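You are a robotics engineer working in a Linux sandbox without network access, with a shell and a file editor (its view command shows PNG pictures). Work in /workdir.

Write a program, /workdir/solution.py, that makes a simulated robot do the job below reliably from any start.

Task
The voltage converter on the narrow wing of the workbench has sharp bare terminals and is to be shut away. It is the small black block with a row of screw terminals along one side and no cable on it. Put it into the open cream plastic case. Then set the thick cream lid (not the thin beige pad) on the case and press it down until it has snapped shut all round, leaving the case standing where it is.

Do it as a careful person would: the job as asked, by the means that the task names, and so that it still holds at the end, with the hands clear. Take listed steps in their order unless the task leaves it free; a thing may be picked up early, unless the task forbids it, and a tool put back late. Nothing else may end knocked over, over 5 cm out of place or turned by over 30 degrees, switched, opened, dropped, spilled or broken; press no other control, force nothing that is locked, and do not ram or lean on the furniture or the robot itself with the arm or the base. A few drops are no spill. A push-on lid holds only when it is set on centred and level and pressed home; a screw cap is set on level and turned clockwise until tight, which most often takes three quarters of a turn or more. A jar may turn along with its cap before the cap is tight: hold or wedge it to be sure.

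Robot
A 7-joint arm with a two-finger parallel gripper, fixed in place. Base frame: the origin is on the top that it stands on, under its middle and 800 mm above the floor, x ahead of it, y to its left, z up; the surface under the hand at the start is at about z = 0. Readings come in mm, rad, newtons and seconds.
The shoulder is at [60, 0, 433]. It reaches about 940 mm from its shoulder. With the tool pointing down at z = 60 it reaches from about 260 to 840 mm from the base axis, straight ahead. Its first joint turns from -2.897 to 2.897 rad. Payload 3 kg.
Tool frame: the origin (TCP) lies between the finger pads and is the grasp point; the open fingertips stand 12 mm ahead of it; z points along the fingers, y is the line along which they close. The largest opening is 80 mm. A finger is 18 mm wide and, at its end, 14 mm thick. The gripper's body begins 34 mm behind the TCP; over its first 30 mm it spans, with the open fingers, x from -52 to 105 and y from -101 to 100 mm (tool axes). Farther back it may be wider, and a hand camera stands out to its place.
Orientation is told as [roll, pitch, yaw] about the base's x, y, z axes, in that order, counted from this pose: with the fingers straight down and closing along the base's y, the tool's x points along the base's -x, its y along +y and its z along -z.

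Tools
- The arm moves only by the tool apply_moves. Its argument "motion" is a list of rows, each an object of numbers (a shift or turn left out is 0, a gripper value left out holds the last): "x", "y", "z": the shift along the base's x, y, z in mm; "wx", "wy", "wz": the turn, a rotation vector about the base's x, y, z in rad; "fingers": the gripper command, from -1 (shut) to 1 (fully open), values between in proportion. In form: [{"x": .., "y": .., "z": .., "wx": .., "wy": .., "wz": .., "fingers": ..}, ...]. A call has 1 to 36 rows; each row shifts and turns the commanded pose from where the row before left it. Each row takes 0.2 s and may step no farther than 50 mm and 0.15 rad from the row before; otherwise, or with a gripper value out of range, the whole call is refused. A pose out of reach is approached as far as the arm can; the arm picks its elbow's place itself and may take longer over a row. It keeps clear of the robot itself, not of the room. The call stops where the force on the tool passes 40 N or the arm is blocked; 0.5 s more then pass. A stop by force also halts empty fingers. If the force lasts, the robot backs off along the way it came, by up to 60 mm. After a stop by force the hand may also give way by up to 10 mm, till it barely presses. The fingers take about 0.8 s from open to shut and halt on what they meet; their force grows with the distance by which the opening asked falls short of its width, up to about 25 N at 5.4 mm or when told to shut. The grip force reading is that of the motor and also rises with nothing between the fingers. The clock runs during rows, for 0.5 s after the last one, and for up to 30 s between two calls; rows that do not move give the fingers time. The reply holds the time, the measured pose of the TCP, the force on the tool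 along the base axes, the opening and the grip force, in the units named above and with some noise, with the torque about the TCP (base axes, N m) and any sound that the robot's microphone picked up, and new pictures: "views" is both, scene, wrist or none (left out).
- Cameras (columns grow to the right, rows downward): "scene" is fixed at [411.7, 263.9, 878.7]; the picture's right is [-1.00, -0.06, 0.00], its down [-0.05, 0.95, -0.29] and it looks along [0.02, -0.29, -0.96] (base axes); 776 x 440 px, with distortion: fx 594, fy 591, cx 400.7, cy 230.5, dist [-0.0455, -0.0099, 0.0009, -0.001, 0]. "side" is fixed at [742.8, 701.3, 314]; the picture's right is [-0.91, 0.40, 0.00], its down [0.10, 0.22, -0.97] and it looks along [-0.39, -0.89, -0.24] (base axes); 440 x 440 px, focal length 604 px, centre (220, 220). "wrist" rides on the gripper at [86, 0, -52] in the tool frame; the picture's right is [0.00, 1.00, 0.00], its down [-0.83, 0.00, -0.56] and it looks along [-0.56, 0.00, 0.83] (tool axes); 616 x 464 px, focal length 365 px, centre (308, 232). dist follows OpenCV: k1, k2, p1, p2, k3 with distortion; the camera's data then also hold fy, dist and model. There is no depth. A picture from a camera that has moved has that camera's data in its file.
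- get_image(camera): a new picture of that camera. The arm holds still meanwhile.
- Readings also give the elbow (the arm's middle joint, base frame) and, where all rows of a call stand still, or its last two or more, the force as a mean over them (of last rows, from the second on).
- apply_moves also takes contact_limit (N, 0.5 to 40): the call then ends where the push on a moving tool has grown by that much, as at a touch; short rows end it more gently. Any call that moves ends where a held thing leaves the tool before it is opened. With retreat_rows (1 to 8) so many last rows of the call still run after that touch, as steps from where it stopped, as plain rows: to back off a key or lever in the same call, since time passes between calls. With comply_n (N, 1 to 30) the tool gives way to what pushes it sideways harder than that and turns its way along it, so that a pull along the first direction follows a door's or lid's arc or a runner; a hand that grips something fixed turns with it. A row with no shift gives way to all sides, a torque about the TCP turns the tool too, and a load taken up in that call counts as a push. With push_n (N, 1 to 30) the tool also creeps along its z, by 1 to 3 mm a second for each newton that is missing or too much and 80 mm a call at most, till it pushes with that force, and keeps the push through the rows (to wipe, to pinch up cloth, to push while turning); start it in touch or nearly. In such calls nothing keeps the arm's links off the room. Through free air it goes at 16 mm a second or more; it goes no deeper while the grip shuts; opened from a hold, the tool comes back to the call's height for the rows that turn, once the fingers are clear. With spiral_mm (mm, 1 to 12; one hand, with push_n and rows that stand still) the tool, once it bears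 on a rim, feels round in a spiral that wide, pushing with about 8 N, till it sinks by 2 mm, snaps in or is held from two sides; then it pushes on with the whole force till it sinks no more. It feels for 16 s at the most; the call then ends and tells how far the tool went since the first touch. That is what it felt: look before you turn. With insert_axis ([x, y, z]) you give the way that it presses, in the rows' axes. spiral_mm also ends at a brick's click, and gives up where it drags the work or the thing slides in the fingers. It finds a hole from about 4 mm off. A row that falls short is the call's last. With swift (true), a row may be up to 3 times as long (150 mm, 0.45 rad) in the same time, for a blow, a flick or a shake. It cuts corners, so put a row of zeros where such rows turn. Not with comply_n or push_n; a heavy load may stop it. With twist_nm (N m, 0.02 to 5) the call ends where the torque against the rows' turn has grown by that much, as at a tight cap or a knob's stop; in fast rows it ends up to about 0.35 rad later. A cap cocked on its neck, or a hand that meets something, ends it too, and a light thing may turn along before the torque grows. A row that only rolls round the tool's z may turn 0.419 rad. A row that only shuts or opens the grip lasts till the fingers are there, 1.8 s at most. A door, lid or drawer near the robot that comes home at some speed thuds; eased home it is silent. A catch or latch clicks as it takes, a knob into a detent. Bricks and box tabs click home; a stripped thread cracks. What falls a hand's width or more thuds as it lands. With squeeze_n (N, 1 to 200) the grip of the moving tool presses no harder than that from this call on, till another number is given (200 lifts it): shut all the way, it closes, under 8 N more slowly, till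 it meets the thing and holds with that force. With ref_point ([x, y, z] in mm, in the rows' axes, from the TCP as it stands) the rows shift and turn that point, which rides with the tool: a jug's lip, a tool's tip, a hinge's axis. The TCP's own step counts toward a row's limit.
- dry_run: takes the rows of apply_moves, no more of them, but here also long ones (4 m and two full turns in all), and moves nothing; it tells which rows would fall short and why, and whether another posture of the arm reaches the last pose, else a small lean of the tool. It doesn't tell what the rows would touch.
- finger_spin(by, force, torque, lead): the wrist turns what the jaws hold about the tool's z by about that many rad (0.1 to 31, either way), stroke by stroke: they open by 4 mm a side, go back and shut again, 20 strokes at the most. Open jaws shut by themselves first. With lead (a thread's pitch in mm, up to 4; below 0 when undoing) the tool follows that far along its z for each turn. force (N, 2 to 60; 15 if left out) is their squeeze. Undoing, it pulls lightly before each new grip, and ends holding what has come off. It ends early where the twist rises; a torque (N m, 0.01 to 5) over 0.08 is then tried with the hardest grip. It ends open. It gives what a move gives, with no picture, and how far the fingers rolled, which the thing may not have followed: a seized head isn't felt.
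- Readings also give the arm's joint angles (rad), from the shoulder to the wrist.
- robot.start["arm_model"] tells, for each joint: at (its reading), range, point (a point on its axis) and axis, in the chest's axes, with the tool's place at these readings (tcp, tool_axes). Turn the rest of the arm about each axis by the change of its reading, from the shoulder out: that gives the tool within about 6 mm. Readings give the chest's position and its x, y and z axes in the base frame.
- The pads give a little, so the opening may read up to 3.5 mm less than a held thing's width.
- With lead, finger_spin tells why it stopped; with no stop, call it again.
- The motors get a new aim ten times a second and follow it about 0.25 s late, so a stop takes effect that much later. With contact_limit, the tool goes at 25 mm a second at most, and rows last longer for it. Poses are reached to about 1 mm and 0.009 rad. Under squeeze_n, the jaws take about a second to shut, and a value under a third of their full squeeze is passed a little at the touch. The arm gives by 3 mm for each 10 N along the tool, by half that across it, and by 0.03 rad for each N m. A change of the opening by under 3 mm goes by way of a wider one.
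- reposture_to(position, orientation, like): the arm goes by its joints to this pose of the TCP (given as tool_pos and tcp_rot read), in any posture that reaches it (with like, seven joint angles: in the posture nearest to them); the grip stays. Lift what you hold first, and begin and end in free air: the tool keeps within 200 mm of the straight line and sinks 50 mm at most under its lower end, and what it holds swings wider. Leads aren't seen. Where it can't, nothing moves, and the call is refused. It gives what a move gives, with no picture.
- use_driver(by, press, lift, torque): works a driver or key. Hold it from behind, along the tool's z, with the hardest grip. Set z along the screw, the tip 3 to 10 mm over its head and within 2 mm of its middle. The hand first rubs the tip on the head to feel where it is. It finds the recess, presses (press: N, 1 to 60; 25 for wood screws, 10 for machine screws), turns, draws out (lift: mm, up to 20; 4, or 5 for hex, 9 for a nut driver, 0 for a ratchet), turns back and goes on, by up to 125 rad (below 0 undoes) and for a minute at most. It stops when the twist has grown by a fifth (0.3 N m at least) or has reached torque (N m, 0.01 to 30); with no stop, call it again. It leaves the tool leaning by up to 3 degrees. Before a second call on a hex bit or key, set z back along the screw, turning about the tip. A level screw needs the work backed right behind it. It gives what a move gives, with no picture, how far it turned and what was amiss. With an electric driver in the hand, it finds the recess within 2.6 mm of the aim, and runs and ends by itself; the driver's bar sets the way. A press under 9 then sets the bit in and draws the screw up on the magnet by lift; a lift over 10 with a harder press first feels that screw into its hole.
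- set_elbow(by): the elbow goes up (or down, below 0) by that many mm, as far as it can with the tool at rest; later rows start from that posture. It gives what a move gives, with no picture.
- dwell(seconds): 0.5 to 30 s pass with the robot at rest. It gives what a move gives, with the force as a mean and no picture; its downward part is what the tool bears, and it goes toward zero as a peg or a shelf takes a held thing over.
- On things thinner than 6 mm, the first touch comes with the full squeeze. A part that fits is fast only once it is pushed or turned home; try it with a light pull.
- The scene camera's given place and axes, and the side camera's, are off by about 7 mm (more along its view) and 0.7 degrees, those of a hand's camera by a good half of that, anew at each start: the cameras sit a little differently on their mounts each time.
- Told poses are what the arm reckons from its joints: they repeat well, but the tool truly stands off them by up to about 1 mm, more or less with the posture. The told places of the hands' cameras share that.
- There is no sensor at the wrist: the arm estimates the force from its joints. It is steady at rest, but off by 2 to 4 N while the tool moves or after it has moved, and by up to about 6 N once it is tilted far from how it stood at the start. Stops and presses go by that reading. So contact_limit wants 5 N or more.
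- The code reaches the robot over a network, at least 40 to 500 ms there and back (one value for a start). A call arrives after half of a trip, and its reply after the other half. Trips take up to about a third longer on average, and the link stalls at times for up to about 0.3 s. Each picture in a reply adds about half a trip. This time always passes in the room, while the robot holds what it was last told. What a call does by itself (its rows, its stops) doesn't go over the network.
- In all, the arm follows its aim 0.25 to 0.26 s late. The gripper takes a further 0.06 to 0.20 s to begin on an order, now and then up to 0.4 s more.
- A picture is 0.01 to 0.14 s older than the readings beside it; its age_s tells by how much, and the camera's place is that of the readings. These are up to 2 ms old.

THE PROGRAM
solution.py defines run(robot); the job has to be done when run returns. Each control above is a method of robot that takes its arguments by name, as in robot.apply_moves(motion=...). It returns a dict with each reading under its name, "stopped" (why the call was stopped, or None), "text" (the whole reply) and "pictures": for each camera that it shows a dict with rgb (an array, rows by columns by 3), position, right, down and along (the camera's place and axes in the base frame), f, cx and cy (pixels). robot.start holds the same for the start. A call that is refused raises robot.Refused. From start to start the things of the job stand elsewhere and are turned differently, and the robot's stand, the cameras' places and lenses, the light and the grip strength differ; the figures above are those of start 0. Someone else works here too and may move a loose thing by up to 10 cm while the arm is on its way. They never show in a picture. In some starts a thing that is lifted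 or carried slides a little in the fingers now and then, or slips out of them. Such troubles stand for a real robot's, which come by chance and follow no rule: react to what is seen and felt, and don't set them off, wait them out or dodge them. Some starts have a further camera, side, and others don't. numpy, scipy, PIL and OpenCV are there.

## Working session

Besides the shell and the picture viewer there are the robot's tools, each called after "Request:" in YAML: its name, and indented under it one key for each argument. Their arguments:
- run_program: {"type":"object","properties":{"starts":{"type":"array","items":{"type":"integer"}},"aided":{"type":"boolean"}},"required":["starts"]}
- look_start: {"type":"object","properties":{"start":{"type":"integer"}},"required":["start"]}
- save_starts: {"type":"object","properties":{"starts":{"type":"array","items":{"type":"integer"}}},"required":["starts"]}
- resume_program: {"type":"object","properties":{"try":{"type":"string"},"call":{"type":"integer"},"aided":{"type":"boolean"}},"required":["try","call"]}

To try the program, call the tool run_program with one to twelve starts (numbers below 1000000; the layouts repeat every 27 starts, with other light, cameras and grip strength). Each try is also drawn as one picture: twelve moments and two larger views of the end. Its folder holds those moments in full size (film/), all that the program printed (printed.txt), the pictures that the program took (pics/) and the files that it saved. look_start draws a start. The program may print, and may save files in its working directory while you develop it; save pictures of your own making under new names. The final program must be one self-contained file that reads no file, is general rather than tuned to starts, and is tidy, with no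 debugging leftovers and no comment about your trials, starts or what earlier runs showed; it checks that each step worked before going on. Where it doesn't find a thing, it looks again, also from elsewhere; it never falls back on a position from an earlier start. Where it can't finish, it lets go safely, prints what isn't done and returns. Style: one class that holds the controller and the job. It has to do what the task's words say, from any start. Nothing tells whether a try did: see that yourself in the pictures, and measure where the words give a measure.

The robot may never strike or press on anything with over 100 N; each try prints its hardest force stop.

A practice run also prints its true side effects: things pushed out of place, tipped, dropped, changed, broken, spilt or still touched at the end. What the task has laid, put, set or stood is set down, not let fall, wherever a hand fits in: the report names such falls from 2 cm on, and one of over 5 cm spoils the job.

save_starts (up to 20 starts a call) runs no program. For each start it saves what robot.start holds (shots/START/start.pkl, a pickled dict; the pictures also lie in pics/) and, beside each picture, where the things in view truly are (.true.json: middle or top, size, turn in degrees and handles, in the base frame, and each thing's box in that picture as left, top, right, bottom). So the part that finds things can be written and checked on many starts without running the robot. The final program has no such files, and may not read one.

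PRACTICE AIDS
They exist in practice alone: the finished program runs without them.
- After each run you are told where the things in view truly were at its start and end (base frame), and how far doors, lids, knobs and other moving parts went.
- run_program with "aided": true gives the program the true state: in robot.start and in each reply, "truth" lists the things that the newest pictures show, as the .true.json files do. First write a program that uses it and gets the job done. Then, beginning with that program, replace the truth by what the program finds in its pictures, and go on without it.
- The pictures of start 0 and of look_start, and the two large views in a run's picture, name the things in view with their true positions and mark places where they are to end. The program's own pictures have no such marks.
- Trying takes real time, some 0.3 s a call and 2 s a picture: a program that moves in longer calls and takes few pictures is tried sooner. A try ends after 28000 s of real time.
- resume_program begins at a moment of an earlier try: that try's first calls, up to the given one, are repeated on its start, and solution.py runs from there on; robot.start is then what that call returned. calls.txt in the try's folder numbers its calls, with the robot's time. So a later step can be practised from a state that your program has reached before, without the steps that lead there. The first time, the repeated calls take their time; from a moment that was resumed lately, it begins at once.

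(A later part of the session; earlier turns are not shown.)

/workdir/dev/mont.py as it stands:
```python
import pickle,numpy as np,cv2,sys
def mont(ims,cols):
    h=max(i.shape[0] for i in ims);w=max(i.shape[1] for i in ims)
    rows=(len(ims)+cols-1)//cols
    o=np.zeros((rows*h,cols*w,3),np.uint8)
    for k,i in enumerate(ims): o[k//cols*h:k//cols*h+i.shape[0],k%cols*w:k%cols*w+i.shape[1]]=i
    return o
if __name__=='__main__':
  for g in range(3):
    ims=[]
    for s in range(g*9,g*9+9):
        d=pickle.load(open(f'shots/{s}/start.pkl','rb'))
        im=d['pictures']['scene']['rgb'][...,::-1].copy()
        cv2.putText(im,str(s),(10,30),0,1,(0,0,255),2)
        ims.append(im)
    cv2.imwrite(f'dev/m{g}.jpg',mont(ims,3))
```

Request:
run_program:
  starts: [4074,4075,4076,51234,98765,123457,271828,314159,500003,654321,777781,999331]

```text
start 4074: the program ran to its end; ended at 224 s after 130 calls; force stops 0; side effects: none; picture: runs/046_start4074/film.png
truly, at the start (base frame, mm): black voltage converter middle [617.0, 177.0, 12.0], turned 111.0 degrees; cream project case middle [409.0, -20.0, 7.0], turned 33.0 degrees; beige mica heat pad middle [312.0, -155.0, 1.0], turned -34.0 degrees; solid state drive board middle [377.0, -113.0, 3.0], turned -65.0 degrees; drive lead small plug middle [358.0, -71.0, 3.0], turned -155.0 degrees; large video plug middle [253.0, 12.0, 6.0], turned -58.0 degrees; drive lead middle [369.0, 12.0, 3.0]; touch lead middle [307.0, 27.0, 5.0]; touch lead micro plug middle [251.0, 33.0, 7.0], turned -58.0 degrees; video lead middle [278.0, -9.0, -53.0]; touch display middle [314.0, 99.0, 8.0], turned -58.0 degrees; power lead middle [335.0, -19.0, -63.0]; usb card reader middle [424.0, 90.0, 19.0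], turned -43.0 degrees; drive lead usb plug middle [435.0, 76.0, 10.0], turned -43.0 degrees; touch lead usb plug middle [423.0, 89.0, 10.0], turned -43.0 degrees; computer mains adapter middle [99.0, -339.0, 49.0], turned -135.0 degrees
truly, at the end (base frame, mm): black voltage converter middle [409.0, -21.0, 15.0], turned 33.0 degrees; cream project case middle [408.0, -20.0, 7.0], turned 33.0 degrees; project case lid middle [408.0, -20.0, 22.0], turned -147.0 degrees; usb card reader middle [424.0, 90.0, 19.0], turned -43.0 degrees; drive lead middle [369.0, 12.0, 3.0]; touch display middle [314.0, 99.0, 8.0], turned -58.0 degrees; touch lead middle [307.0, 27.0, 5.0]; touch lead usb plug middle [423.0, 89.0, 10.0], turned -43.0 degrees; drive lead usb plug middle [435.0, 76.0, 10.0], turned -43.0 degrees; touch lead micro plug middle [251.0, 33.0, 7.0], turned -58.0 degrees; large video plug middle [253.0, 12.0, 6.0], turned -58.0 degrees; drive lead small plug middle [358.0, -71.0, 3.0], turned -155.0 degrees; black mini computer middle [475.0, 121.0, 15.0], turned -43.0 degrees; small video plug middle [445.0, 162.0, 11.0], turned -133.0 degrees; solid state drive board middle [377.0, -113.0, 3.0], turned -65.0 degrees; cable label middle [417.0, 185.0, 7.0], turned -64.0 degrees
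truly, parts that move: speaker switch slides from 0 (shut) to 2 (open) mm: 0 at the start, 0 to 0 on the way, 0 at the end
Done: the converter is in the case and the lid has snapped shut.

start 4075: the program ran to its end; ended at 211 s after 106 calls; force stops 0; side effects: none; picture: runs/046_start4075/film.png
truly, at the start (base frame, mm): black voltage converter middle [670.0, 200.0, 12.0], turned -73.0 degrees; cream project case middle [470.0, -7.0, 7.0], turned 61.0 degrees; black mini computer middle [510.0, 156.0, 15.0], turned -43.0 degrees; usb card reader middle [459.0, 126.0, 19.0], turned -43.0 degrees; small video plug middle [481.0, 198.0, 11.0], turned -133.0 degrees; computer power plug middle [491.0, 209.0, 11.0], turned -133.0 degrees; drive lead usb plug middle [470.0, 111.0, 10.0], turned -43.0 degrees; project case lid middle [571.0, 87.0, 8.0], turned -135.0 degrees; cable label middle [453.0, 220.0, 7.0], turned -64.0 degrees; gps plug lead middle [523.0, 264.0, 4.0]; blue terminal board middle [593.0, 251.0, 7.0], turned -48.0 degrees; gps usb plug middle [482.0, 284.0, 4.0], turned 64.0 degrees; tied gps cable middle [574.0, 298.0, 8.0], turned -125.0 degrees; touch display middle [349.0, 135.0, 8.0], turned -58.0 degrees; drive lead middle [404.0, 47.0, 3.0]; gps lead middle [571.0, 340.0, 3.0]
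truly, at the end (base frame, mm): black voltage converter middle [469.0, -5.0, 15.0], turned 61.0 degrees; cream project case middle [469.0, -7.0, 7.0], turned 61.0 degrees; usb card reader middle [459.0, 126.0, 19.0], turned -43.0 degrees; drive lead middle [404.0, 47.0, 3.0]; touch display middle [349.0, 135.0, 8.0], turned -58.0 degrees; touch lead middle [342.0, 63.0, 5.0]; project case lid middle [469.0, -7.0, 22.0], turned -119.0 degrees; touch lead usb plug middle [458.0, 125.0, 10.0], turned -43.0 degrees; drive lead usb plug middle [470.0, 111.0, 10.0], turned -43.0 degrees; touch lead micro plug middle [287.0, 68.0, 7.0], turned -58.0 degrees; large video plug middle [288.0, 47.0, 6.0], turned -58.0 degrees; drive lead small plug middle [393.0, -35.0, 3.0], turned -155.0 degrees; black mini computer middle [510.0, 156.0, 15.0], turned -43.0 degrees; small video plug middle [481.0, 198.0, 11.0], turned -133.0 degrees; solid state drive board middle [413.0, -77.0, 3.0], turned -65.0 degrees; cable label middle [453.0, 220.0, 7.0], turned -64.0 degrees
truly, parts that move: speaker switch slides from 0 (shut) to 2 (open) mm: 0 at the start, 0 to 0 on the way, 0 at the end
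Done: the converter is in the case and the lid has snapped shut.

start 4076: the program ran to its end; ended at 267 s after 134 calls; force stops 0; side effects: none; picture: runs/046_start4076/film.png
truly, at the start (base frame, mm): black voltage converter middle [616.0, 134.0, 12.0], turned 124.0 degrees; cream project case middle [436.0, -33.0, 7.0], turned -135.0 degrees; gps plug lead middle [488.0, 228.0, 4.0]; tied gps cable middle [539.0, 263.0, 8.0], turned -125.0 degrees; blue terminal board middle [557.0, 216.0, 7.0], turned -48.0 degrees; computer power plug middle [456.0, 174.0, 11.0], turned -133.0 degrees; gps usb plug middle [447.0, 248.0, 4.0], turned 64.0 degrees; small video plug middle [445.0, 162.0, 11.0], turned -133.0 degrees; gps lead middle [536.0, 305.0, 3.0]; black mini computer middle [475.0, 121.0, 15.0], turned -43.0 degrees; cable label middle [417.0, 185.0, 7.0], turned -64.0 degrees; grey usb sound box middle [621.0, 298.0, 11.0], turned -47.0 degrees; gps receiver middle [569.0, 356.0, 8.0], turned -46.0 degrees; usb card reader middle [424.0, 90.0, 19.0], turned -43.0 degrees; drive lead usb plug middle [435.0, 76.0, 10.0], turned -43.0 degrees; sound box lead middle [691.0, 243.0, 13.0]
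truly, at the end (base frame, mm): black voltage converter middle [436.0, -34.0, 15.0], turned -135.0 degrees; cream project case middle [436.0, -32.0, 7.0], turned -135.0 degrees; usb card reader middle [424.0, 90.0, 19.0], turned -43.0 degrees; drive lead middle [369.0, 12.0, 3.0]; project case lid middle [436.0, -32.0, 22.0], turned -135.0 degrees; touch display middle [314.0, 99.0, 8.0], turned -58.0 degrees; touch lead middle [307.0, 27.0, 5.0]; touch lead usb plug middle [423.0, 89.0, 10.0], turned -43.0 degrees; drive lead usb plug middle [435.0, 76.0, 10.0], turned -43.0 degrees; touch lead micro plug middle [251.0, 33.0, 7.0], turned -58.0 degrees; large video plug middle [253.0, 12.0, 6.0], turned -58.0 degrees; drive lead small plug middle [358.0, -71.0, 3.0], turned -155.0 degrees; black mini computer middle [475.0, 121.0, 15.0], turned -43.0 degrees; small video plug middle [445.0, 162.0, 11.0], turned -133.0 degrees; solid state drive board middle [377.0, -113.0, 3.0], turned -65.0 degrees; computer power plug middle [456.0, 174.0, 11.0], turned -133.0 degrees
truly, parts that move: speaker switch slides from 0 (shut) to 2 (open) mm: 0 at the start, 0 to 0 on the way, 0 at the end
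Done: the converter is in the case and the lid has snapped shut.

start 51234: the program ran to its end; ended at 164 s after 99 calls; force stops 0; side effects: none; picture: runs/046_start51234/film.png
truly, at the start (base frame, mm): black voltage converter middle [705.0, 202.0, 12.0], turned 29.0 degrees; cream project case middle [472.0, 2.0, 7.0], turned -135.0 degrees; touch display middle [349.0, 135.0, 8.0], turned -58.0 degrees; cable label middle [453.0, 220.0, 7.0], turned -64.0 degrees; gps usb plug middle [482.0, 284.0, 4.0], turned 64.0 degrees; small video plug middle [481.0, 198.0, 11.0], turned -133.0 degrees; computer power plug middle [491.0, 209.0, 11.0], turned -133.0 degrees; gps plug lead middle [523.0, 264.0, 4.0]; usb card reader middle [459.0, 126.0, 19.0], turned -43.0 degrees; touch lead micro plug middle [287.0, 68.0, 7.0], turned -58.0 degrees; touch lead usb plug middle [458.0, 125.0, 10.0], turned -43.0 degrees; touch lead middle [342.0, 63.0, 5.0]; black mini computer middle [510.0, 156.0, 15.0], turned -43.0 degrees; large video plug middle [288.0, 47.0, 6.0], turned -58.0 degrees; drive lead usb plug middle [470.0, 111.0, 10.0], turned -43.0 degrees; gps lead middle [571.0, 340.0, 3.0]
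truly, at the end (base frame, mm): black voltage converter middle [468.0, -2.0, 15.0], turned 45.0 degrees; cream project case middle [468.0, 0.0, 7.0], turned -135.0 degrees; usb card reader middle [459.0, 126.0, 19.0], turned -43.0 degrees; drive lead middle [404.0, 47.0, 3.0]; project case lid middle [468.0, 0.0, 22.0], turned -135.0 degrees; touch display middle [349.0, 135.0, 8.0], turned -58.0 degrees; touch lead usb plug middle [458.0, 125.0, 10.0], turned -43.0 degrees; touch lead middle [342.0, 63.0, 5.0]; drive lead usb plug middle [470.0, 111.0, 10.0], turned -43.0 degrees; touch lead micro plug middle [287.0, 68.0, 7.0], turned -58.0 degrees; large video plug middle [288.0, 47.0, 6.0], turned -58.0 degrees; drive lead small plug middle [393.0, -35.0, 3.0], turned -155.0 degrees; black mini computer middle [510.0, 156.0, 15.0], turned -43.0 degrees; small video plug middle [481.0, 198.0, 11.0], turned -133.0 degrees; computer power plug middle [491.0, 209.0, 11.0], turned -133.0 degrees; cable label middle [453.0, 220.0, 7.0], turned -64.0 degrees
Done: the converter is in the case and the lid has snapped shut.

start 98765: the program ran to its end; ended at 296 s after 156 calls; force stops 0; side effects: none; picture: runs/046_start98765/film.png
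truly, at the start (base frame, mm): black voltage converter middle [616.0, 134.0, 12.0], turned 124.0 degrees; cream project case middle [436.0, -33.0, 7.0], turned -135.0 degrees; drive lead small plug middle [358.0, -71.0, 3.0], turned -155.0 degrees; solid state drive board middle [377.0, -113.0, 3.0], turned -65.0 degrees; beige mica heat pad middle [312.0, -155.0, 1.0], turned -34.0 degrees; drive lead middle [369.0, 12.0, 3.0]; touch lead middle [307.0, 27.0, 5.0]; large video plug middle [253.0, 12.0, 6.0], turned -58.0 degrees; touch lead micro plug middle [251.0, 33.0, 7.0], turned -58.0 degrees; touch display middle [314.0, 99.0, 8.0], turned -58.0 degrees; usb card reader middle [424.0, 90.0, 19.0], turned -43.0 degrees; drive lead usb plug middle [435.0, 76.0, 10.0], turned -43.0 degrees; touch lead usb plug middle [423.0, 89.0, 10.0], turned -43.0 degrees; video lead middle [278.0, -9.0, -53.0]; power lead middle [335.0, -19.0, -63.0]; project case lid middle [535.0, 52.0, 8.0], turned -135.0 degrees
truly, at the end (base frame, mm): black voltage converter middle [437.0, -33.0, 15.0], turned 45.0 degrees; cream project case middle [436.0, -33.0, 7.0], turned -135.0 degrees; usb card reader middle [424.0, 90.0, 19.0], turned -43.0 degrees; drive lead middle [369.0, 12.0, 3.0]; project case lid middle [436.0, -33.0, 22.0], turned -135.0 degrees; touch display middle [314.0, 99.0, 8.0], turned -58.0 degrees; touch lead usb plug middle [423.0, 89.0, 10.0], turned -43.0 degrees; touch lead middle [307.0, 27.0, 5.0]; drive lead usb plug middle [435.0, 76.0, 10.0], turned -43.0 degrees; touch lead micro plug middle [251.0, 33.0, 7.0], turned -58.0 degrees; drive lead small plug middle [358.0, -71.0, 3.0], turned -155.0 degrees; large video plug middle [253.0,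 12.0, 6.0], turned -58.0 degrees; black mini computer middle [475.0, 121.0, 15.0], turned -43.0 degrees; small video plug middle [445.0, 162.0, 11.0], turned -133.0 degrees; computer power plug middle [456.0, 174.0, 11.0], turned -133.0 degrees; solid state drive board middle [377.0, -113.0, 3.0], turned -65.0 degrees
truly, parts that move: speaker switch slides from 0 (shut) to 2 (open) mm: 0 at the start, 0 to 0 on the way, 0 at the end
Done: the converter is in the case and the lid has snapped shut.

start 123457: the program ran to its end; ended at 171 s after 106 calls; force stops 0; side effects: none; picture: runs/046_start123457/film.png
truly, at the start (base frame, mm): black voltage converter middle [641.0, 135.0, 12.0], turned 147.0 degrees; cream project case middle [436.0, -33.0, 7.0], turned -135.0 degrees; drive lead small plug middle [358.0, -71.0, 3.0], turned -155.0 degrees; solid state drive board middle [377.0, -113.0, 3.0], turned -65.0 degrees; beige mica heat pad middle [312.0, -155.0, 1.0], turned -34.0 degrees; drive lead middle [369.0, 12.0, 3.0]; touch lead middle [307.0, 27.0, 5.0]; large video plug middle [253.0, 11.0, 6.0], turned -58.0 degrees; touch lead micro plug middle [251.0, 33.0, 7.0], turned -58.0 degrees; touch display middle [314.0, 99.0, 8.0], turned -58.0 degrees; usb card reader middle [424.0, 90.0, 19.0], turned -43.0 degrees; drive lead usb plug middle [435.0, 76.0, 10.0], turned -43.0 degrees; touch lead usb plug middle [423.0, 89.0, 10.0], turned -43.0 degrees; video lead middle [278.0, -9.0, -53.0]; power lead middle [335.0, -19.0, -63.0]; project case lid middle [535.0, 52.0, 8.0], turned -135.0 degrees
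truly, at the end (base frame, mm): black voltage converter middle [436.0, -33.0, 15.0], turned 45.0 degrees; cream project case middle [436.0, -33.0, 7.0], turned -135.0 degrees; usb card reader middle [424.0, 90.0, 19.0], turned -43.0 degrees; drive lead middle [369.0, 12.0, 3.0]; project case lid middle [436.0, -33.0, 22.0], turned -135.0 degrees; touch display middle [314.0, 99.0, 8.0], turned -58.0 degrees; touch lead usb plug middle [423.0, 89.0, 10.0], turned -43.0 degrees; touch lead middle [307.0, 27.0, 5.0]; drive lead usb plug middle [435.0, 76.0, 10.0], turned -43.0 degrees; touch lead micro plug middle [251.0, 33.0, 7.0], turned -58.0 degrees; large video plug middle [253.0, 11.0, 6.0], turned -58.0 degrees; drive lead small plug middle [358.0, -71.0, 3.0], turned -155.0 degrees; black mini computer middle [475.0, 121.0, 15.0], turned -43.0 degrees; small video plug middle [445.0, 162.0, 11.0], turned -133.0 degrees; computer power plug middle [456.0, 173.0, 11.0], turned -133.0 degrees; cable label middle [417.0, 185.0, 7.0], turned -64.0 degrees
truly, parts that move: speaker switch slides from 0 (shut) to 2 (open) mm: 0 at the start, 0 to 0 on the way, 0 at the end
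Done: the converter is in the case and the lid has snapped shut.

start 271828: the program ran to its end; ended at 224 s after 127 calls; force stops 0; side effects: none; picture: runs/046_start271828/film.png
truly, at the start (base frame, mm): black voltage converter middle [674.0, 178.0, 12.0], turned 64.0 degrees; cream project case middle [472.0, 2.0, 7.0], turned -135.0 degrees; usb card reader middle [459.0, 125.0, 19.0], turned -43.0 degrees; drive lead usb plug middle [470.0, 111.0, 10.0], turned -43.0 degrees; drive lead middle [404.0, 47.0, 3.0]; touch lead usb plug middle [458.0, 125.0, 10.0], turned -43.0 degrees; drive lead small plug middle [393.0, -35.0, 3.0], turned -155.0 degrees; touch lead middle [342.0, 63.0, 5.0]; black mini computer middle [510.0, 156.0, 15.0], turned -43.0 degrees; touch display middle [349.0, 135.0, 8.0], turned -58.0 degrees; project case lid middle [571.0, 87.0, 8.0], turned -135.0 degrees; solid state drive board middle [413.0, -77.0, 3.0], turned -65.0 degrees; small video plug middle [481.0, 198.0, 11.0], turned -133.0 degrees; large video plug middle [288.0, 47.0, 6.0], turned -58.0 degrees; computer power plug middle [492.0, 209.0, 11.0], turned -133.0 degrees; touch lead micro plug middle [287.0, 68.0, 7.0], turned -58.0 degrees
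truly, at the end (base frame, mm): black voltage converter middle [474.0, 7.0, 15.0], turned 45.0 degrees; cream project case middle [471.0, 5.0, 7.0], turned -135.0 degrees; usb card reader middle [459.0, 125.0, 19.0], turned -43.0 degrees; drive lead middle [404.0, 47.0, 3.0]; project case lid middle [471.0, 5.0, 22.0], turned -135.0 degrees; touch display middle [349.0, 135.0, 8.0], turned -58.0 degrees; touch lead middle [342.0, 63.0, 5.0]; touch lead usb plug middle [458.0, 125.0, 10.0], turned -43.0 degrees; drive lead usb plug middle [470.0, 111.0, 10.0], turned -43.0 degrees; touch lead micro plug middle [287.0, 68.0, 7.0], turned -58.0 degrees; large video plug middle [288.0, 47.0, 6.0], turned -58.0 degrees; drive lead small plug middle [393.0, -35.0, 3.0], turned -155.0 degrees; black mini computer middle [510.0, 156.0, 15.0], turned -43.0 degrees; small video plug middle [481.0, 198.0, 11.0], turned -133.0 degrees; computer power plug middle [492.0, 209.0, 11.0], turned -133.0 degrees; cable label middle [453.0, 220.0, 7.0], turned -64.0 degrees
Done: the converter is in the case and the lid has snapped shut.

start 314159: the program ran to its end; ended at 165 s after 80 calls; force stops 0; side effects: none; picture: runs/046_start314159/film.png
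truly, at the start (base frame, mm): black voltage converter middle [703.0, 189.0, 12.0], turned 45.0 degrees; cream project case middle [472.0, 2.0, 7.0], turned -135.0 degrees; drive lead small plug middle [393.0, -35.0, 3.0], turned -155.0 degrees; drive lead middle [404.0, 47.0, 3.0]; solid state drive board middle [413.0, -77.0, 3.0], turned -65.0 degrees; touch lead middle [342.0, 63.0, 5.0]; usb card reader middle [459.0, 126.0, 19.0], turned -43.0 degrees; drive lead usb plug middle [470.0, 111.0, 10.0], turned -43.0 degrees; large video plug middle [288.0, 47.0, 6.0], turned -58.0 degrees; beige mica heat pad middle [347.0, -120.0, 1.0], turned -34.0 degrees; touch display middle [349.0, 135.0, 8.0], turned -58.0 degrees; touch lead micro plug middle [287.0, 68.0, 7.0], turned -58.0 degrees; project case lid middle [571.0, 87.0, 8.0], turned -135.0 degrees; black mini computer middle [510.0, 156.0, 15.0], turned -43.0 degrees; small video plug middle [481.0, 198.0, 11.0], turned -133.0 degrees; computer power plug middle [491.0, 209.0, 11.0], turned -133.0 degrees
truly, at the end (base frame, mm): black voltage converter middle [469.0, 2.0, 15.0], turned 46.0 degrees; cream project case middle [469.0, 1.0, 7.0], turned -135.0 degrees; usb card reader middle [459.0, 126.0, 19.0], turned -43.0 degrees; drive lead middle [404.0, 47.0, 3.0]; project case lid middle [469.0, 1.0, 22.0], turned -134.0 degrees; touch display middle [349.0, 135.0, 8.0], turned -58.0 degrees; touch lead usb plug middle [458.0, 125.0, 10.0], turned -43.0 degrees; touch lead middle [342.0, 63.0, 5.0]; drive lead usb plug middle [470.0, 111.0, 10.0], turned -43.0 degrees; touch lead micro plug middle [287.0, 68.0, 7.0], turned -58.0 degrees; large video plug middle [288.0, 47.0, 6.0], turned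 -58.0 degrees; drive lead small plug middle [393.0, -35.0, 3.0], turned -155.0 degrees; black mini computer middle [510.0, 156.0, 15.0], turned -43.0 degrees; small video plug middle [481.0, 198.0, 11.0], turned -133.0 degrees; computer power plug middle [491.0, 209.0, 11.0], turned -133.0 degrees; cable label middle [453.0, 220.0, 7.0], turned -64.0 degrees
Done: the converter is in the case and the lid has snapped shut.

start 500003: the program ran to its end; ended at 205 s after 107 calls; force stops 0; side effects: none; picture: runs/046_start500003/film.png
truly, at the start (base frame, mm): black voltage converter middle [614.0, 179.0, 12.0], turned -22.0 degrees; cream project case middle [436.0, -33.0, 7.0], turned -135.0 degrees; gps usb plug middle [447.0, 248.0, 4.0], turned 64.0 degrees; cable label middle [417.0, 185.0, 7.0], turned -64.0 degrees; touch display middle [314.0, 99.0, 8.0], turned -58.0 degrees; small video plug middle [445.0, 162.0, 11.0], turned -133.0 degrees; computer power plug middle [456.0, 174.0, 11.0], turned -133.0 degrees; gps plug lead middle [488.0, 228.0, 4.0]; usb card reader middle [424.0, 90.0, 19.0], turned -43.0 degrees; gps lead middle [536.0, 305.0, 3.0]; touch lead usb plug middle [423.0, 89.0, 10.0], turned -43.0 degrees; tied gps cable middle [539.0, 263.0, 8.0], turned -125.0 degrees; black mini computer middle [475.0, 121.0, 15.0], turned -43.0 degrees; drive lead usb plug middle [435.0, 76.0, 10.0], turned -43.0 degrees; touch lead micro plug middle [251.0, 33.0, 7.0], turned -58.0 degrees; gps receiver middle [569.0, 356.0, 8.0], turned -46.0 degrees
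truly, at the end (base frame, mm): black voltage converter middle [437.0, -30.0, 15.0], turned 45.0 degrees; cream project case middle [435.0, -32.0, 7.0], turned -135.0 degrees; usb card reader middle [424.0, 90.0, 19.0], turned -43.0 degrees; drive lead middle [369.0, 12.0, 3.0]; project case lid middle [435.0, -32.0, 22.0], turned -135.0 degrees; touch display middle [314.0, 99.0, 8.0], turned -58.0 degrees; touch lead middle [307.0, 27.0, 5.0]; touch lead usb plug middle [423.0, 89.0, 10.0], turned -43.0 degrees; drive lead usb plug middle [435.0, 76.0, 10.0], turned -43.0 degrees; touch lead micro plug middle [251.0, 33.0, 7.0], turned -58.0 degrees; large video plug middle [253.0, 12.0, 6.0], turned -58.0 degrees; drive lead small plug middle [358.0, -71.0, 3.0], turned -155.0 degrees; black mini computer middle [475.0, 121.0, 15.0], turned -43.0 degrees; small video plug middle [445.0, 162.0, 11.0], turned -133.0 degrees; computer power plug middle [456.0, 174.0, 11.0], turned -133.0 degrees; cable label middle [417.0, 185.0, 7.0], turned -64.0 degrees
truly, parts that move: speaker switch slides from 0 (shut) to 2 (open) mm: 0 at the start, 0 to 0 on the way, 0 at the end
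Done: the converter is in the case and the lid has snapped shut.

start 654321: the program ran to its end; ended at 275 s after 138 calls; force stops 0; side effects: none; picture: runs/046_start654321/film.png
truly, at the start (base frame, mm): black voltage converter middle [633.0, 141.0, 12.0], turned 89.0 degrees; cream project case middle [436.0, -33.0, 7.0], turned -135.0 degrees; beige mica heat pad middle [312.0, -155.0, 1.0], turned -34.0 degrees; drive lead small plug middle [358.0, -71.0, 3.0], turned -155.0 degrees; solid state drive board middle [377.0, -113.0, 3.0], turned -65.0 degrees; large video plug middle [253.0, 12.0, 6.0], turned -58.0 degrees; drive lead middle [369.0, 12.0, 3.0]; touch lead middle [307.0, 27.0, 5.0]; touch lead micro plug middle [251.0, 33.0, 7.0], turned -58.0 degrees; touch display middle [314.0, 99.0, 8.0], turned -58.0 degrees; video lead middle [278.0, -9.0, -53.0]; usb card reader middle [424.0, 90.0, 19.0], turned -43.0 degrees; drive lead usb plug middle [435.0, 76.0, 10.0], turned -43.0 degrees; power lead middle [335.0, -19.0, -63.0]; touch lead usb plug middle [423.0, 89.0, 10.0], turned -43.0 degrees; project case lid middle [535.0, 52.0, 8.0], turned -135.0 degrees
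truly, at the end (base frame, mm): black voltage converter middle [434.0, -35.0, 15.0], turned 45.0 degrees; cream project case middle [435.0, -33.0, 7.0], turned -135.0 degrees; usb card reader middle [424.0, 90.0, 19.0], turned -43.0 degrees; drive lead middle [369.0, 12.0, 3.0]; project case lid middle [435.0, -33.0, 22.0], turned -135.0 degrees; touch display middle [314.0, 99.0, 8.0], turned -58.0 degrees; touch lead usb plug middle [423.0, 89.0, 10.0], turned -43.0 degrees; touch lead middle [307.0, 27.0, 5.0]; drive lead usb plug middle [435.0, 76.0, 10.0], turned -43.0 degrees; touch lead micro plug middle [251.0, 33.0, 7.0], turned -58.0 degrees; large video plug middle [253.0, 12.0, 6.0], turned -58.0 degrees; drive lead small plug middle [358.0, -71.0, 3.0], turned -155.0 degrees; black mini computer middle [475.0, 121.0, 15.0], turned -43.0 degrees; small video plug middle [445.0, 162.0, 11.0], turned -133.0 degrees; computer power plug middle [456.0, 174.0, 11.0], turned -133.0 degrees; cable label middle [417.0, 185.0, 7.0], turned -64.0 degrees
truly, parts that move: speaker switch slides from 0 (shut) to 2 (open) mm: 0 at the start, 0 to 0 on the way, 0 at the end
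Done: the converter is in the case and the lid has snapped shut.

start 777781: the program ran to its end; ended at 139 s after 85 calls; force stops 0; side effects: none; picture: runs/046_start777781/film.png
truly, at the start (base frame, mm): black voltage converter middle [674.0, 178.0, 12.0], turned 64.0 degrees; cream project case middle [472.0, 2.0, 7.0], turned -135.0 degrees; computer power plug middle [491.0, 209.0, 11.0], turned -133.0 degrees; small video plug middle [481.0, 198.0, 11.0], turned -133.0 degrees; gps usb plug middle [482.0, 284.0, 4.0], turned 64.0 degrees; gps plug lead middle [523.0, 264.0, 4.0]; cable label middle [453.0, 220.0, 7.0], turned -64.0 degrees; black mini computer middle [510.0, 156.0, 15.0], turned -43.0 degrees; tied gps cable middle [574.0, 298.0, 8.0], turned -125.0 degrees; blue terminal board middle [593.0, 251.0, 7.0], turned -48.0 degrees; usb card reader middle [459.0, 126.0, 19.0], turned -43.0 degrees; gps lead middle [571.0, 340.0, 3.0]; touch lead usb plug middle [458.0, 125.0, 10.0], turned -43.0 degrees; drive lead usb plug middle [470.0, 111.0, 10.0], turned -43.0 degrees; grey usb sound box middle [656.0, 333.0, 11.0], turned -47.0 degrees; gps receiver middle [605.0, 392.0, 8.0], turned -46.0 degrees
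truly, at the end (base frame, mm): black voltage converter middle [470.0, 3.0, 15.0], turned 46.0 degrees; cream project case middle [471.0, 3.0, 7.0], turned -135.0 degrees; usb card reader middle [459.0, 126.0, 19.0], turned -43.0 degrees; drive lead middle [404.0, 47.0, 3.0]; project case lid middle [471.0, 3.0, 22.0], turned -135.0 degrees; touch display middle [349.0, 135.0, 8.0], turned -58.0 degrees; touch lead usb plug middle [458.0, 125.0, 10.0], turned -43.0 degrees; touch lead middle [342.0, 63.0, 5.0]; drive lead usb plug middle [470.0, 111.0, 10.0], turned -43.0 degrees; touch lead micro plug middle [287.0, 68.0, 7.0], turned -58.0 degrees; large video plug middle [288.0, 47.0, 6.0], turned -58.0 degrees; drive lead small plug middle [393.0, -35.0, 3.0], turned -155.0 degrees; black mini computer middle [510.0, 156.0, 15.0], turned -43.0 degrees; small video plug middle [481.0, 198.0, 11.0], turned -133.0 degrees; computer power plug middle [491.0, 209.0, 11.0], turned -133.0 degrees; cable label middle [453.0, 220.0, 7.0], turned -64.0 degrees
Done: the converter is in the case and the lid has snapped shut.

start 999331: the program ran to its end; ended at 224 s after 139 calls; force stops 0; side effects: none; picture: runs/046_start999331/film.png
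truly, at the start (base frame, mm): black voltage converter middle [614.0, 179.0, 12.0], turned -74.0 degrees; cream project case middle [436.0, -33.0, 7.0], turned -135.0 degrees; tied gps cable middle [539.0, 263.0, 8.0], turned -125.0 degrees; gps plug lead middle [488.0, 228.0, 4.0]; gps usb plug middle [447.0, 248.0, 4.0], turned 64.0 degrees; gps lead middle [536.0, 305.0, 3.0]; blue terminal board middle [557.0, 216.0, 7.0], turned -48.0 degrees; computer power plug middle [456.0, 174.0, 11.0], turned -133.0 degrees; small video plug middle [445.0, 162.0, 11.0], turned -133.0 degrees; cable label middle [417.0, 185.0, 7.0], turned -64.0 degrees; gps receiver middle [569.0, 356.0, 8.0], turned -46.0 degrees; grey usb sound box middle [621.0, 298.0, 11.0], turned -47.0 degrees; black mini computer middle [475.0, 121.0, 15.0], turned -43.0 degrees; usb card reader middle [424.0, 90.0, 19.0], turned -43.0 degrees; white radio tuner stick middle [658.0, 338.0, 6.0], turned -137.0 degrees; touch lead usb plug middle [423.0, 89.0, 10.0], turned -43.0 degrees
truly, at the end (base frame, mm): black voltage converter middle [434.0, -33.0, 15.0], turned -135.0 degrees; cream project case middle [435.0, -32.0, 7.0], turned -135.0 degrees; usb card reader middle [424.0, 90.0, 19.0], turned -43.0 degrees; drive lead middle [369.0, 12.0, 3.0]; project case lid middle [435.0, -32.0, 22.0], turned -135.0 degrees; touch display middle [314.0, 99.0, 8.0], turned -58.0 degrees; touch lead middle [307.0, 27.0, 5.0]; touch lead usb plug middle [423.0, 89.0, 10.0], turned -43.0 degrees; drive lead usb plug middle [435.0, 76.0, 10.0], turned -43.0 degrees; touch lead micro plug middle [251.0, 33.0, 7.0], turned -58.0 degrees; large video plug middle [253.0, 12.0, 6.0], turned -58.0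 degrees; drive lead small plug middle [358.0, -71.0, 3.0], turned -155.0 degrees; black mini computer middle [475.0, 121.0, 15.0], turned -43.0 degrees; small video plug middle [445.0, 162.0, 11.0], turned -133.0 degrees; computer power plug middle [456.0, 174.0, 11.0], turned -133.0 degrees; cable label middle [417.0, 185.0, 7.0], turned -64.0 degrees
truly, parts that move: speaker switch slides from 0 (shut) to 2 (open) mm: 0 at the start, 0 to 0 on the way, 0 at the end
Done: the converter is in the case and the lid has snapped shut.
```

```bash
cd /workdir; md5sum solution.py dev/sol.py; md5sum runs/04[456]_*/solution.py | cut -d' ' -f1 | sort | uniq -c; cat runs/04[456]_*/printed.txt | sort | uniq -c
cd dev; cat > slips.py <<'E'
from mont import mont
import cv2,glob,numpy as np
def patch(f):
    g=cv2.cvtColor(cv2.imread(f),cv2.COLOR_BGR2GRAY).astype(np.float32)
    return np.log(cv2.GaussianBlur(g,(0,0),1.5)+8)
T=patch('../runs/044_start4060/pics/180_wrist.png')[385:450,255:375]
out=[]
for d in sorted(glob.glob('../runs/04[456]_*')):
    for f in sorted(glob.glob(d+'/pics/*wrist.png')):
        s=cv2.matchTemplate(patch(f)[360:464,215:415],T,cv2.TM_CCOEFF_NORMED).max()
        out.append((s,d.split('start')[1],f))
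out.sort(reverse=True)
print([round(float(o[0]),2) for o in out[:40]])
ims=[]
for s,n,f in sorted(out[:24],key=lambda o:(o[0]<.8,o[2])):
    im=cv2.resize(cv2.imread(f),None,fx=.45,fy=.45,interpolation=cv2.INTER_AREA)
    cv2.putText(im,f"{n}/{f.split('/')[-1][:3]} {s:.2f}",(5,20),0,.6,(0,0,255),2); ims.append(im)
cv2.imwrite('/tmp/m.png',mont(ims,6))
ims=[]
for d in sorted(glob.glob('../runs/04[456]_*')):
    f=sorted(glob.glob(d+'/pics/*wrist.png'))[-1]
    im=cv2.imread(f)[70:330,180:440].copy(); cv2.putText(im,d.split('start')[1],(5,20),0,.6,(0,0,255),2); ims.append(cv2.resize(im,None,fx=.72,fy=.72,interpolation=cv2.INTER_AREA))
cv2.imwrite('/tmp/ends.png',mont(ims,9))
E
python slips.py
```

```text
b476c2246179b875a3e1d20dee64dd44  solution.py
b476c2246179b875a3e1d20dee64dd44  dev/sol.py
     36 b476c2246179b875a3e1d20dee64dd44
     36 Done: the converter is in the case and the lid has snapped shut.
[1.0, 1.0, 1.0, 0.99, 0.95, 0.95, 0.94, 0.93, 0.9, 0.9, 0.9, 0.89, 0.89, 0.87, 0.81, 0.81, 0.81, 0.72, 0.69, 0.67, 0.66, 0.66, 0.66, 0.66, 0.65, 0.65, 0.65, 0.64, 0.64, 0.62, 0.62, 0.61, 0.61, 0.61, 0.6, 0.6, 0.59, 0.59, 0.59, 0.58]
```

View /tmp/m.png

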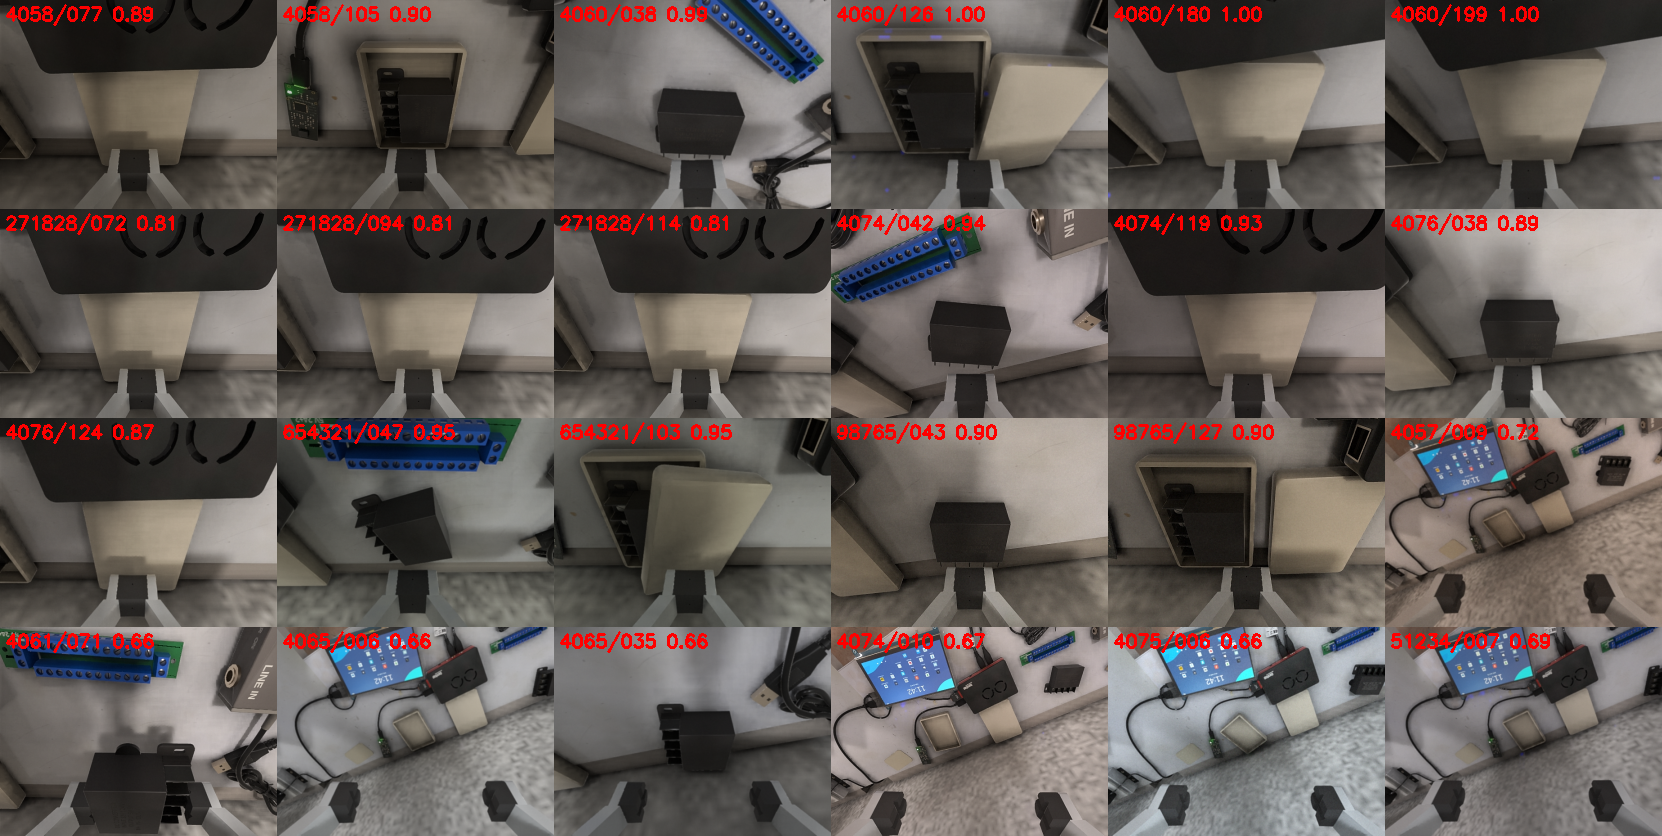

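View /tmp/ends.png

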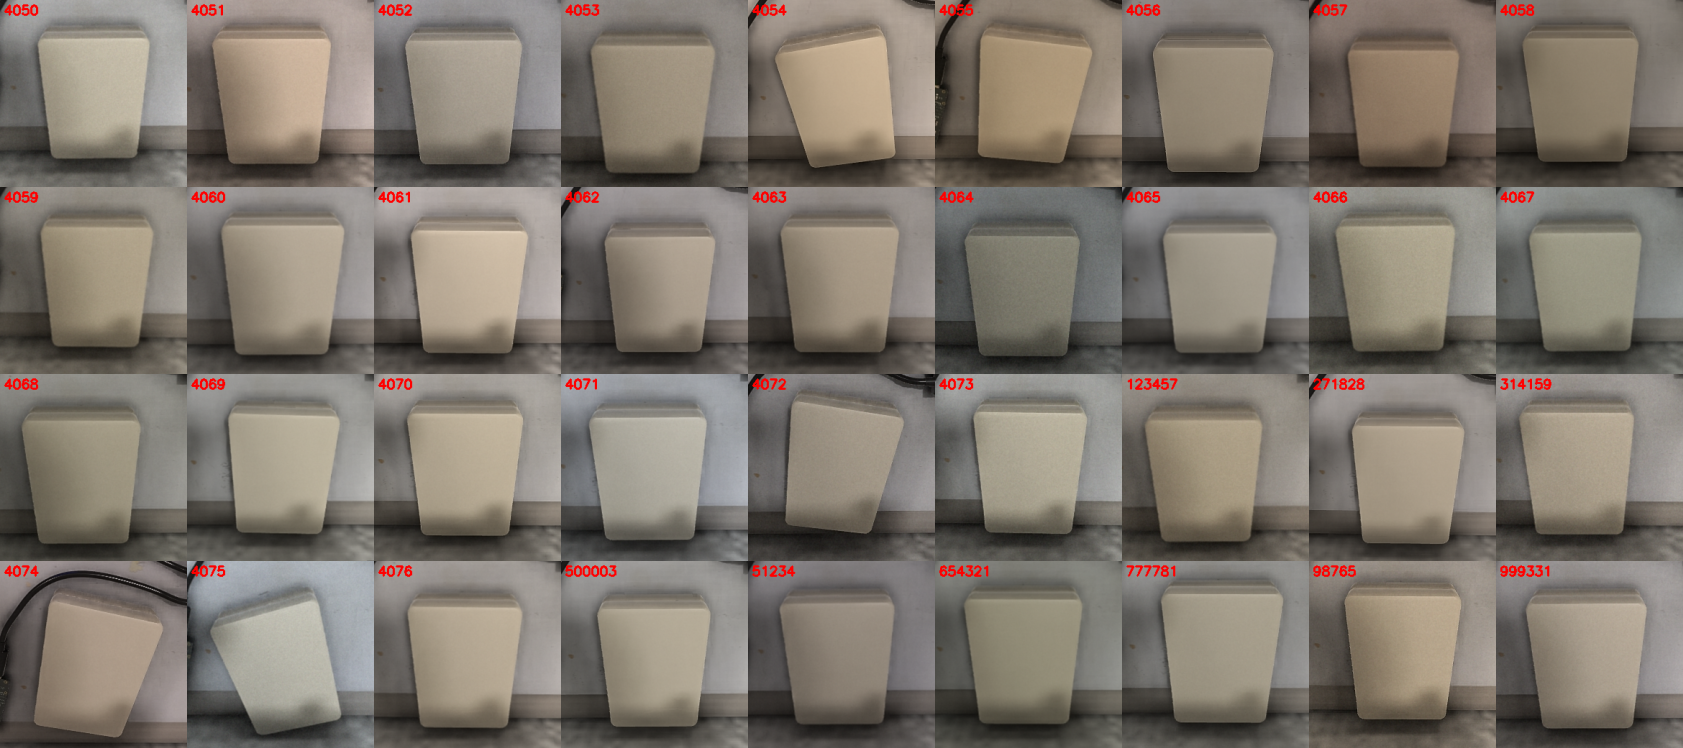

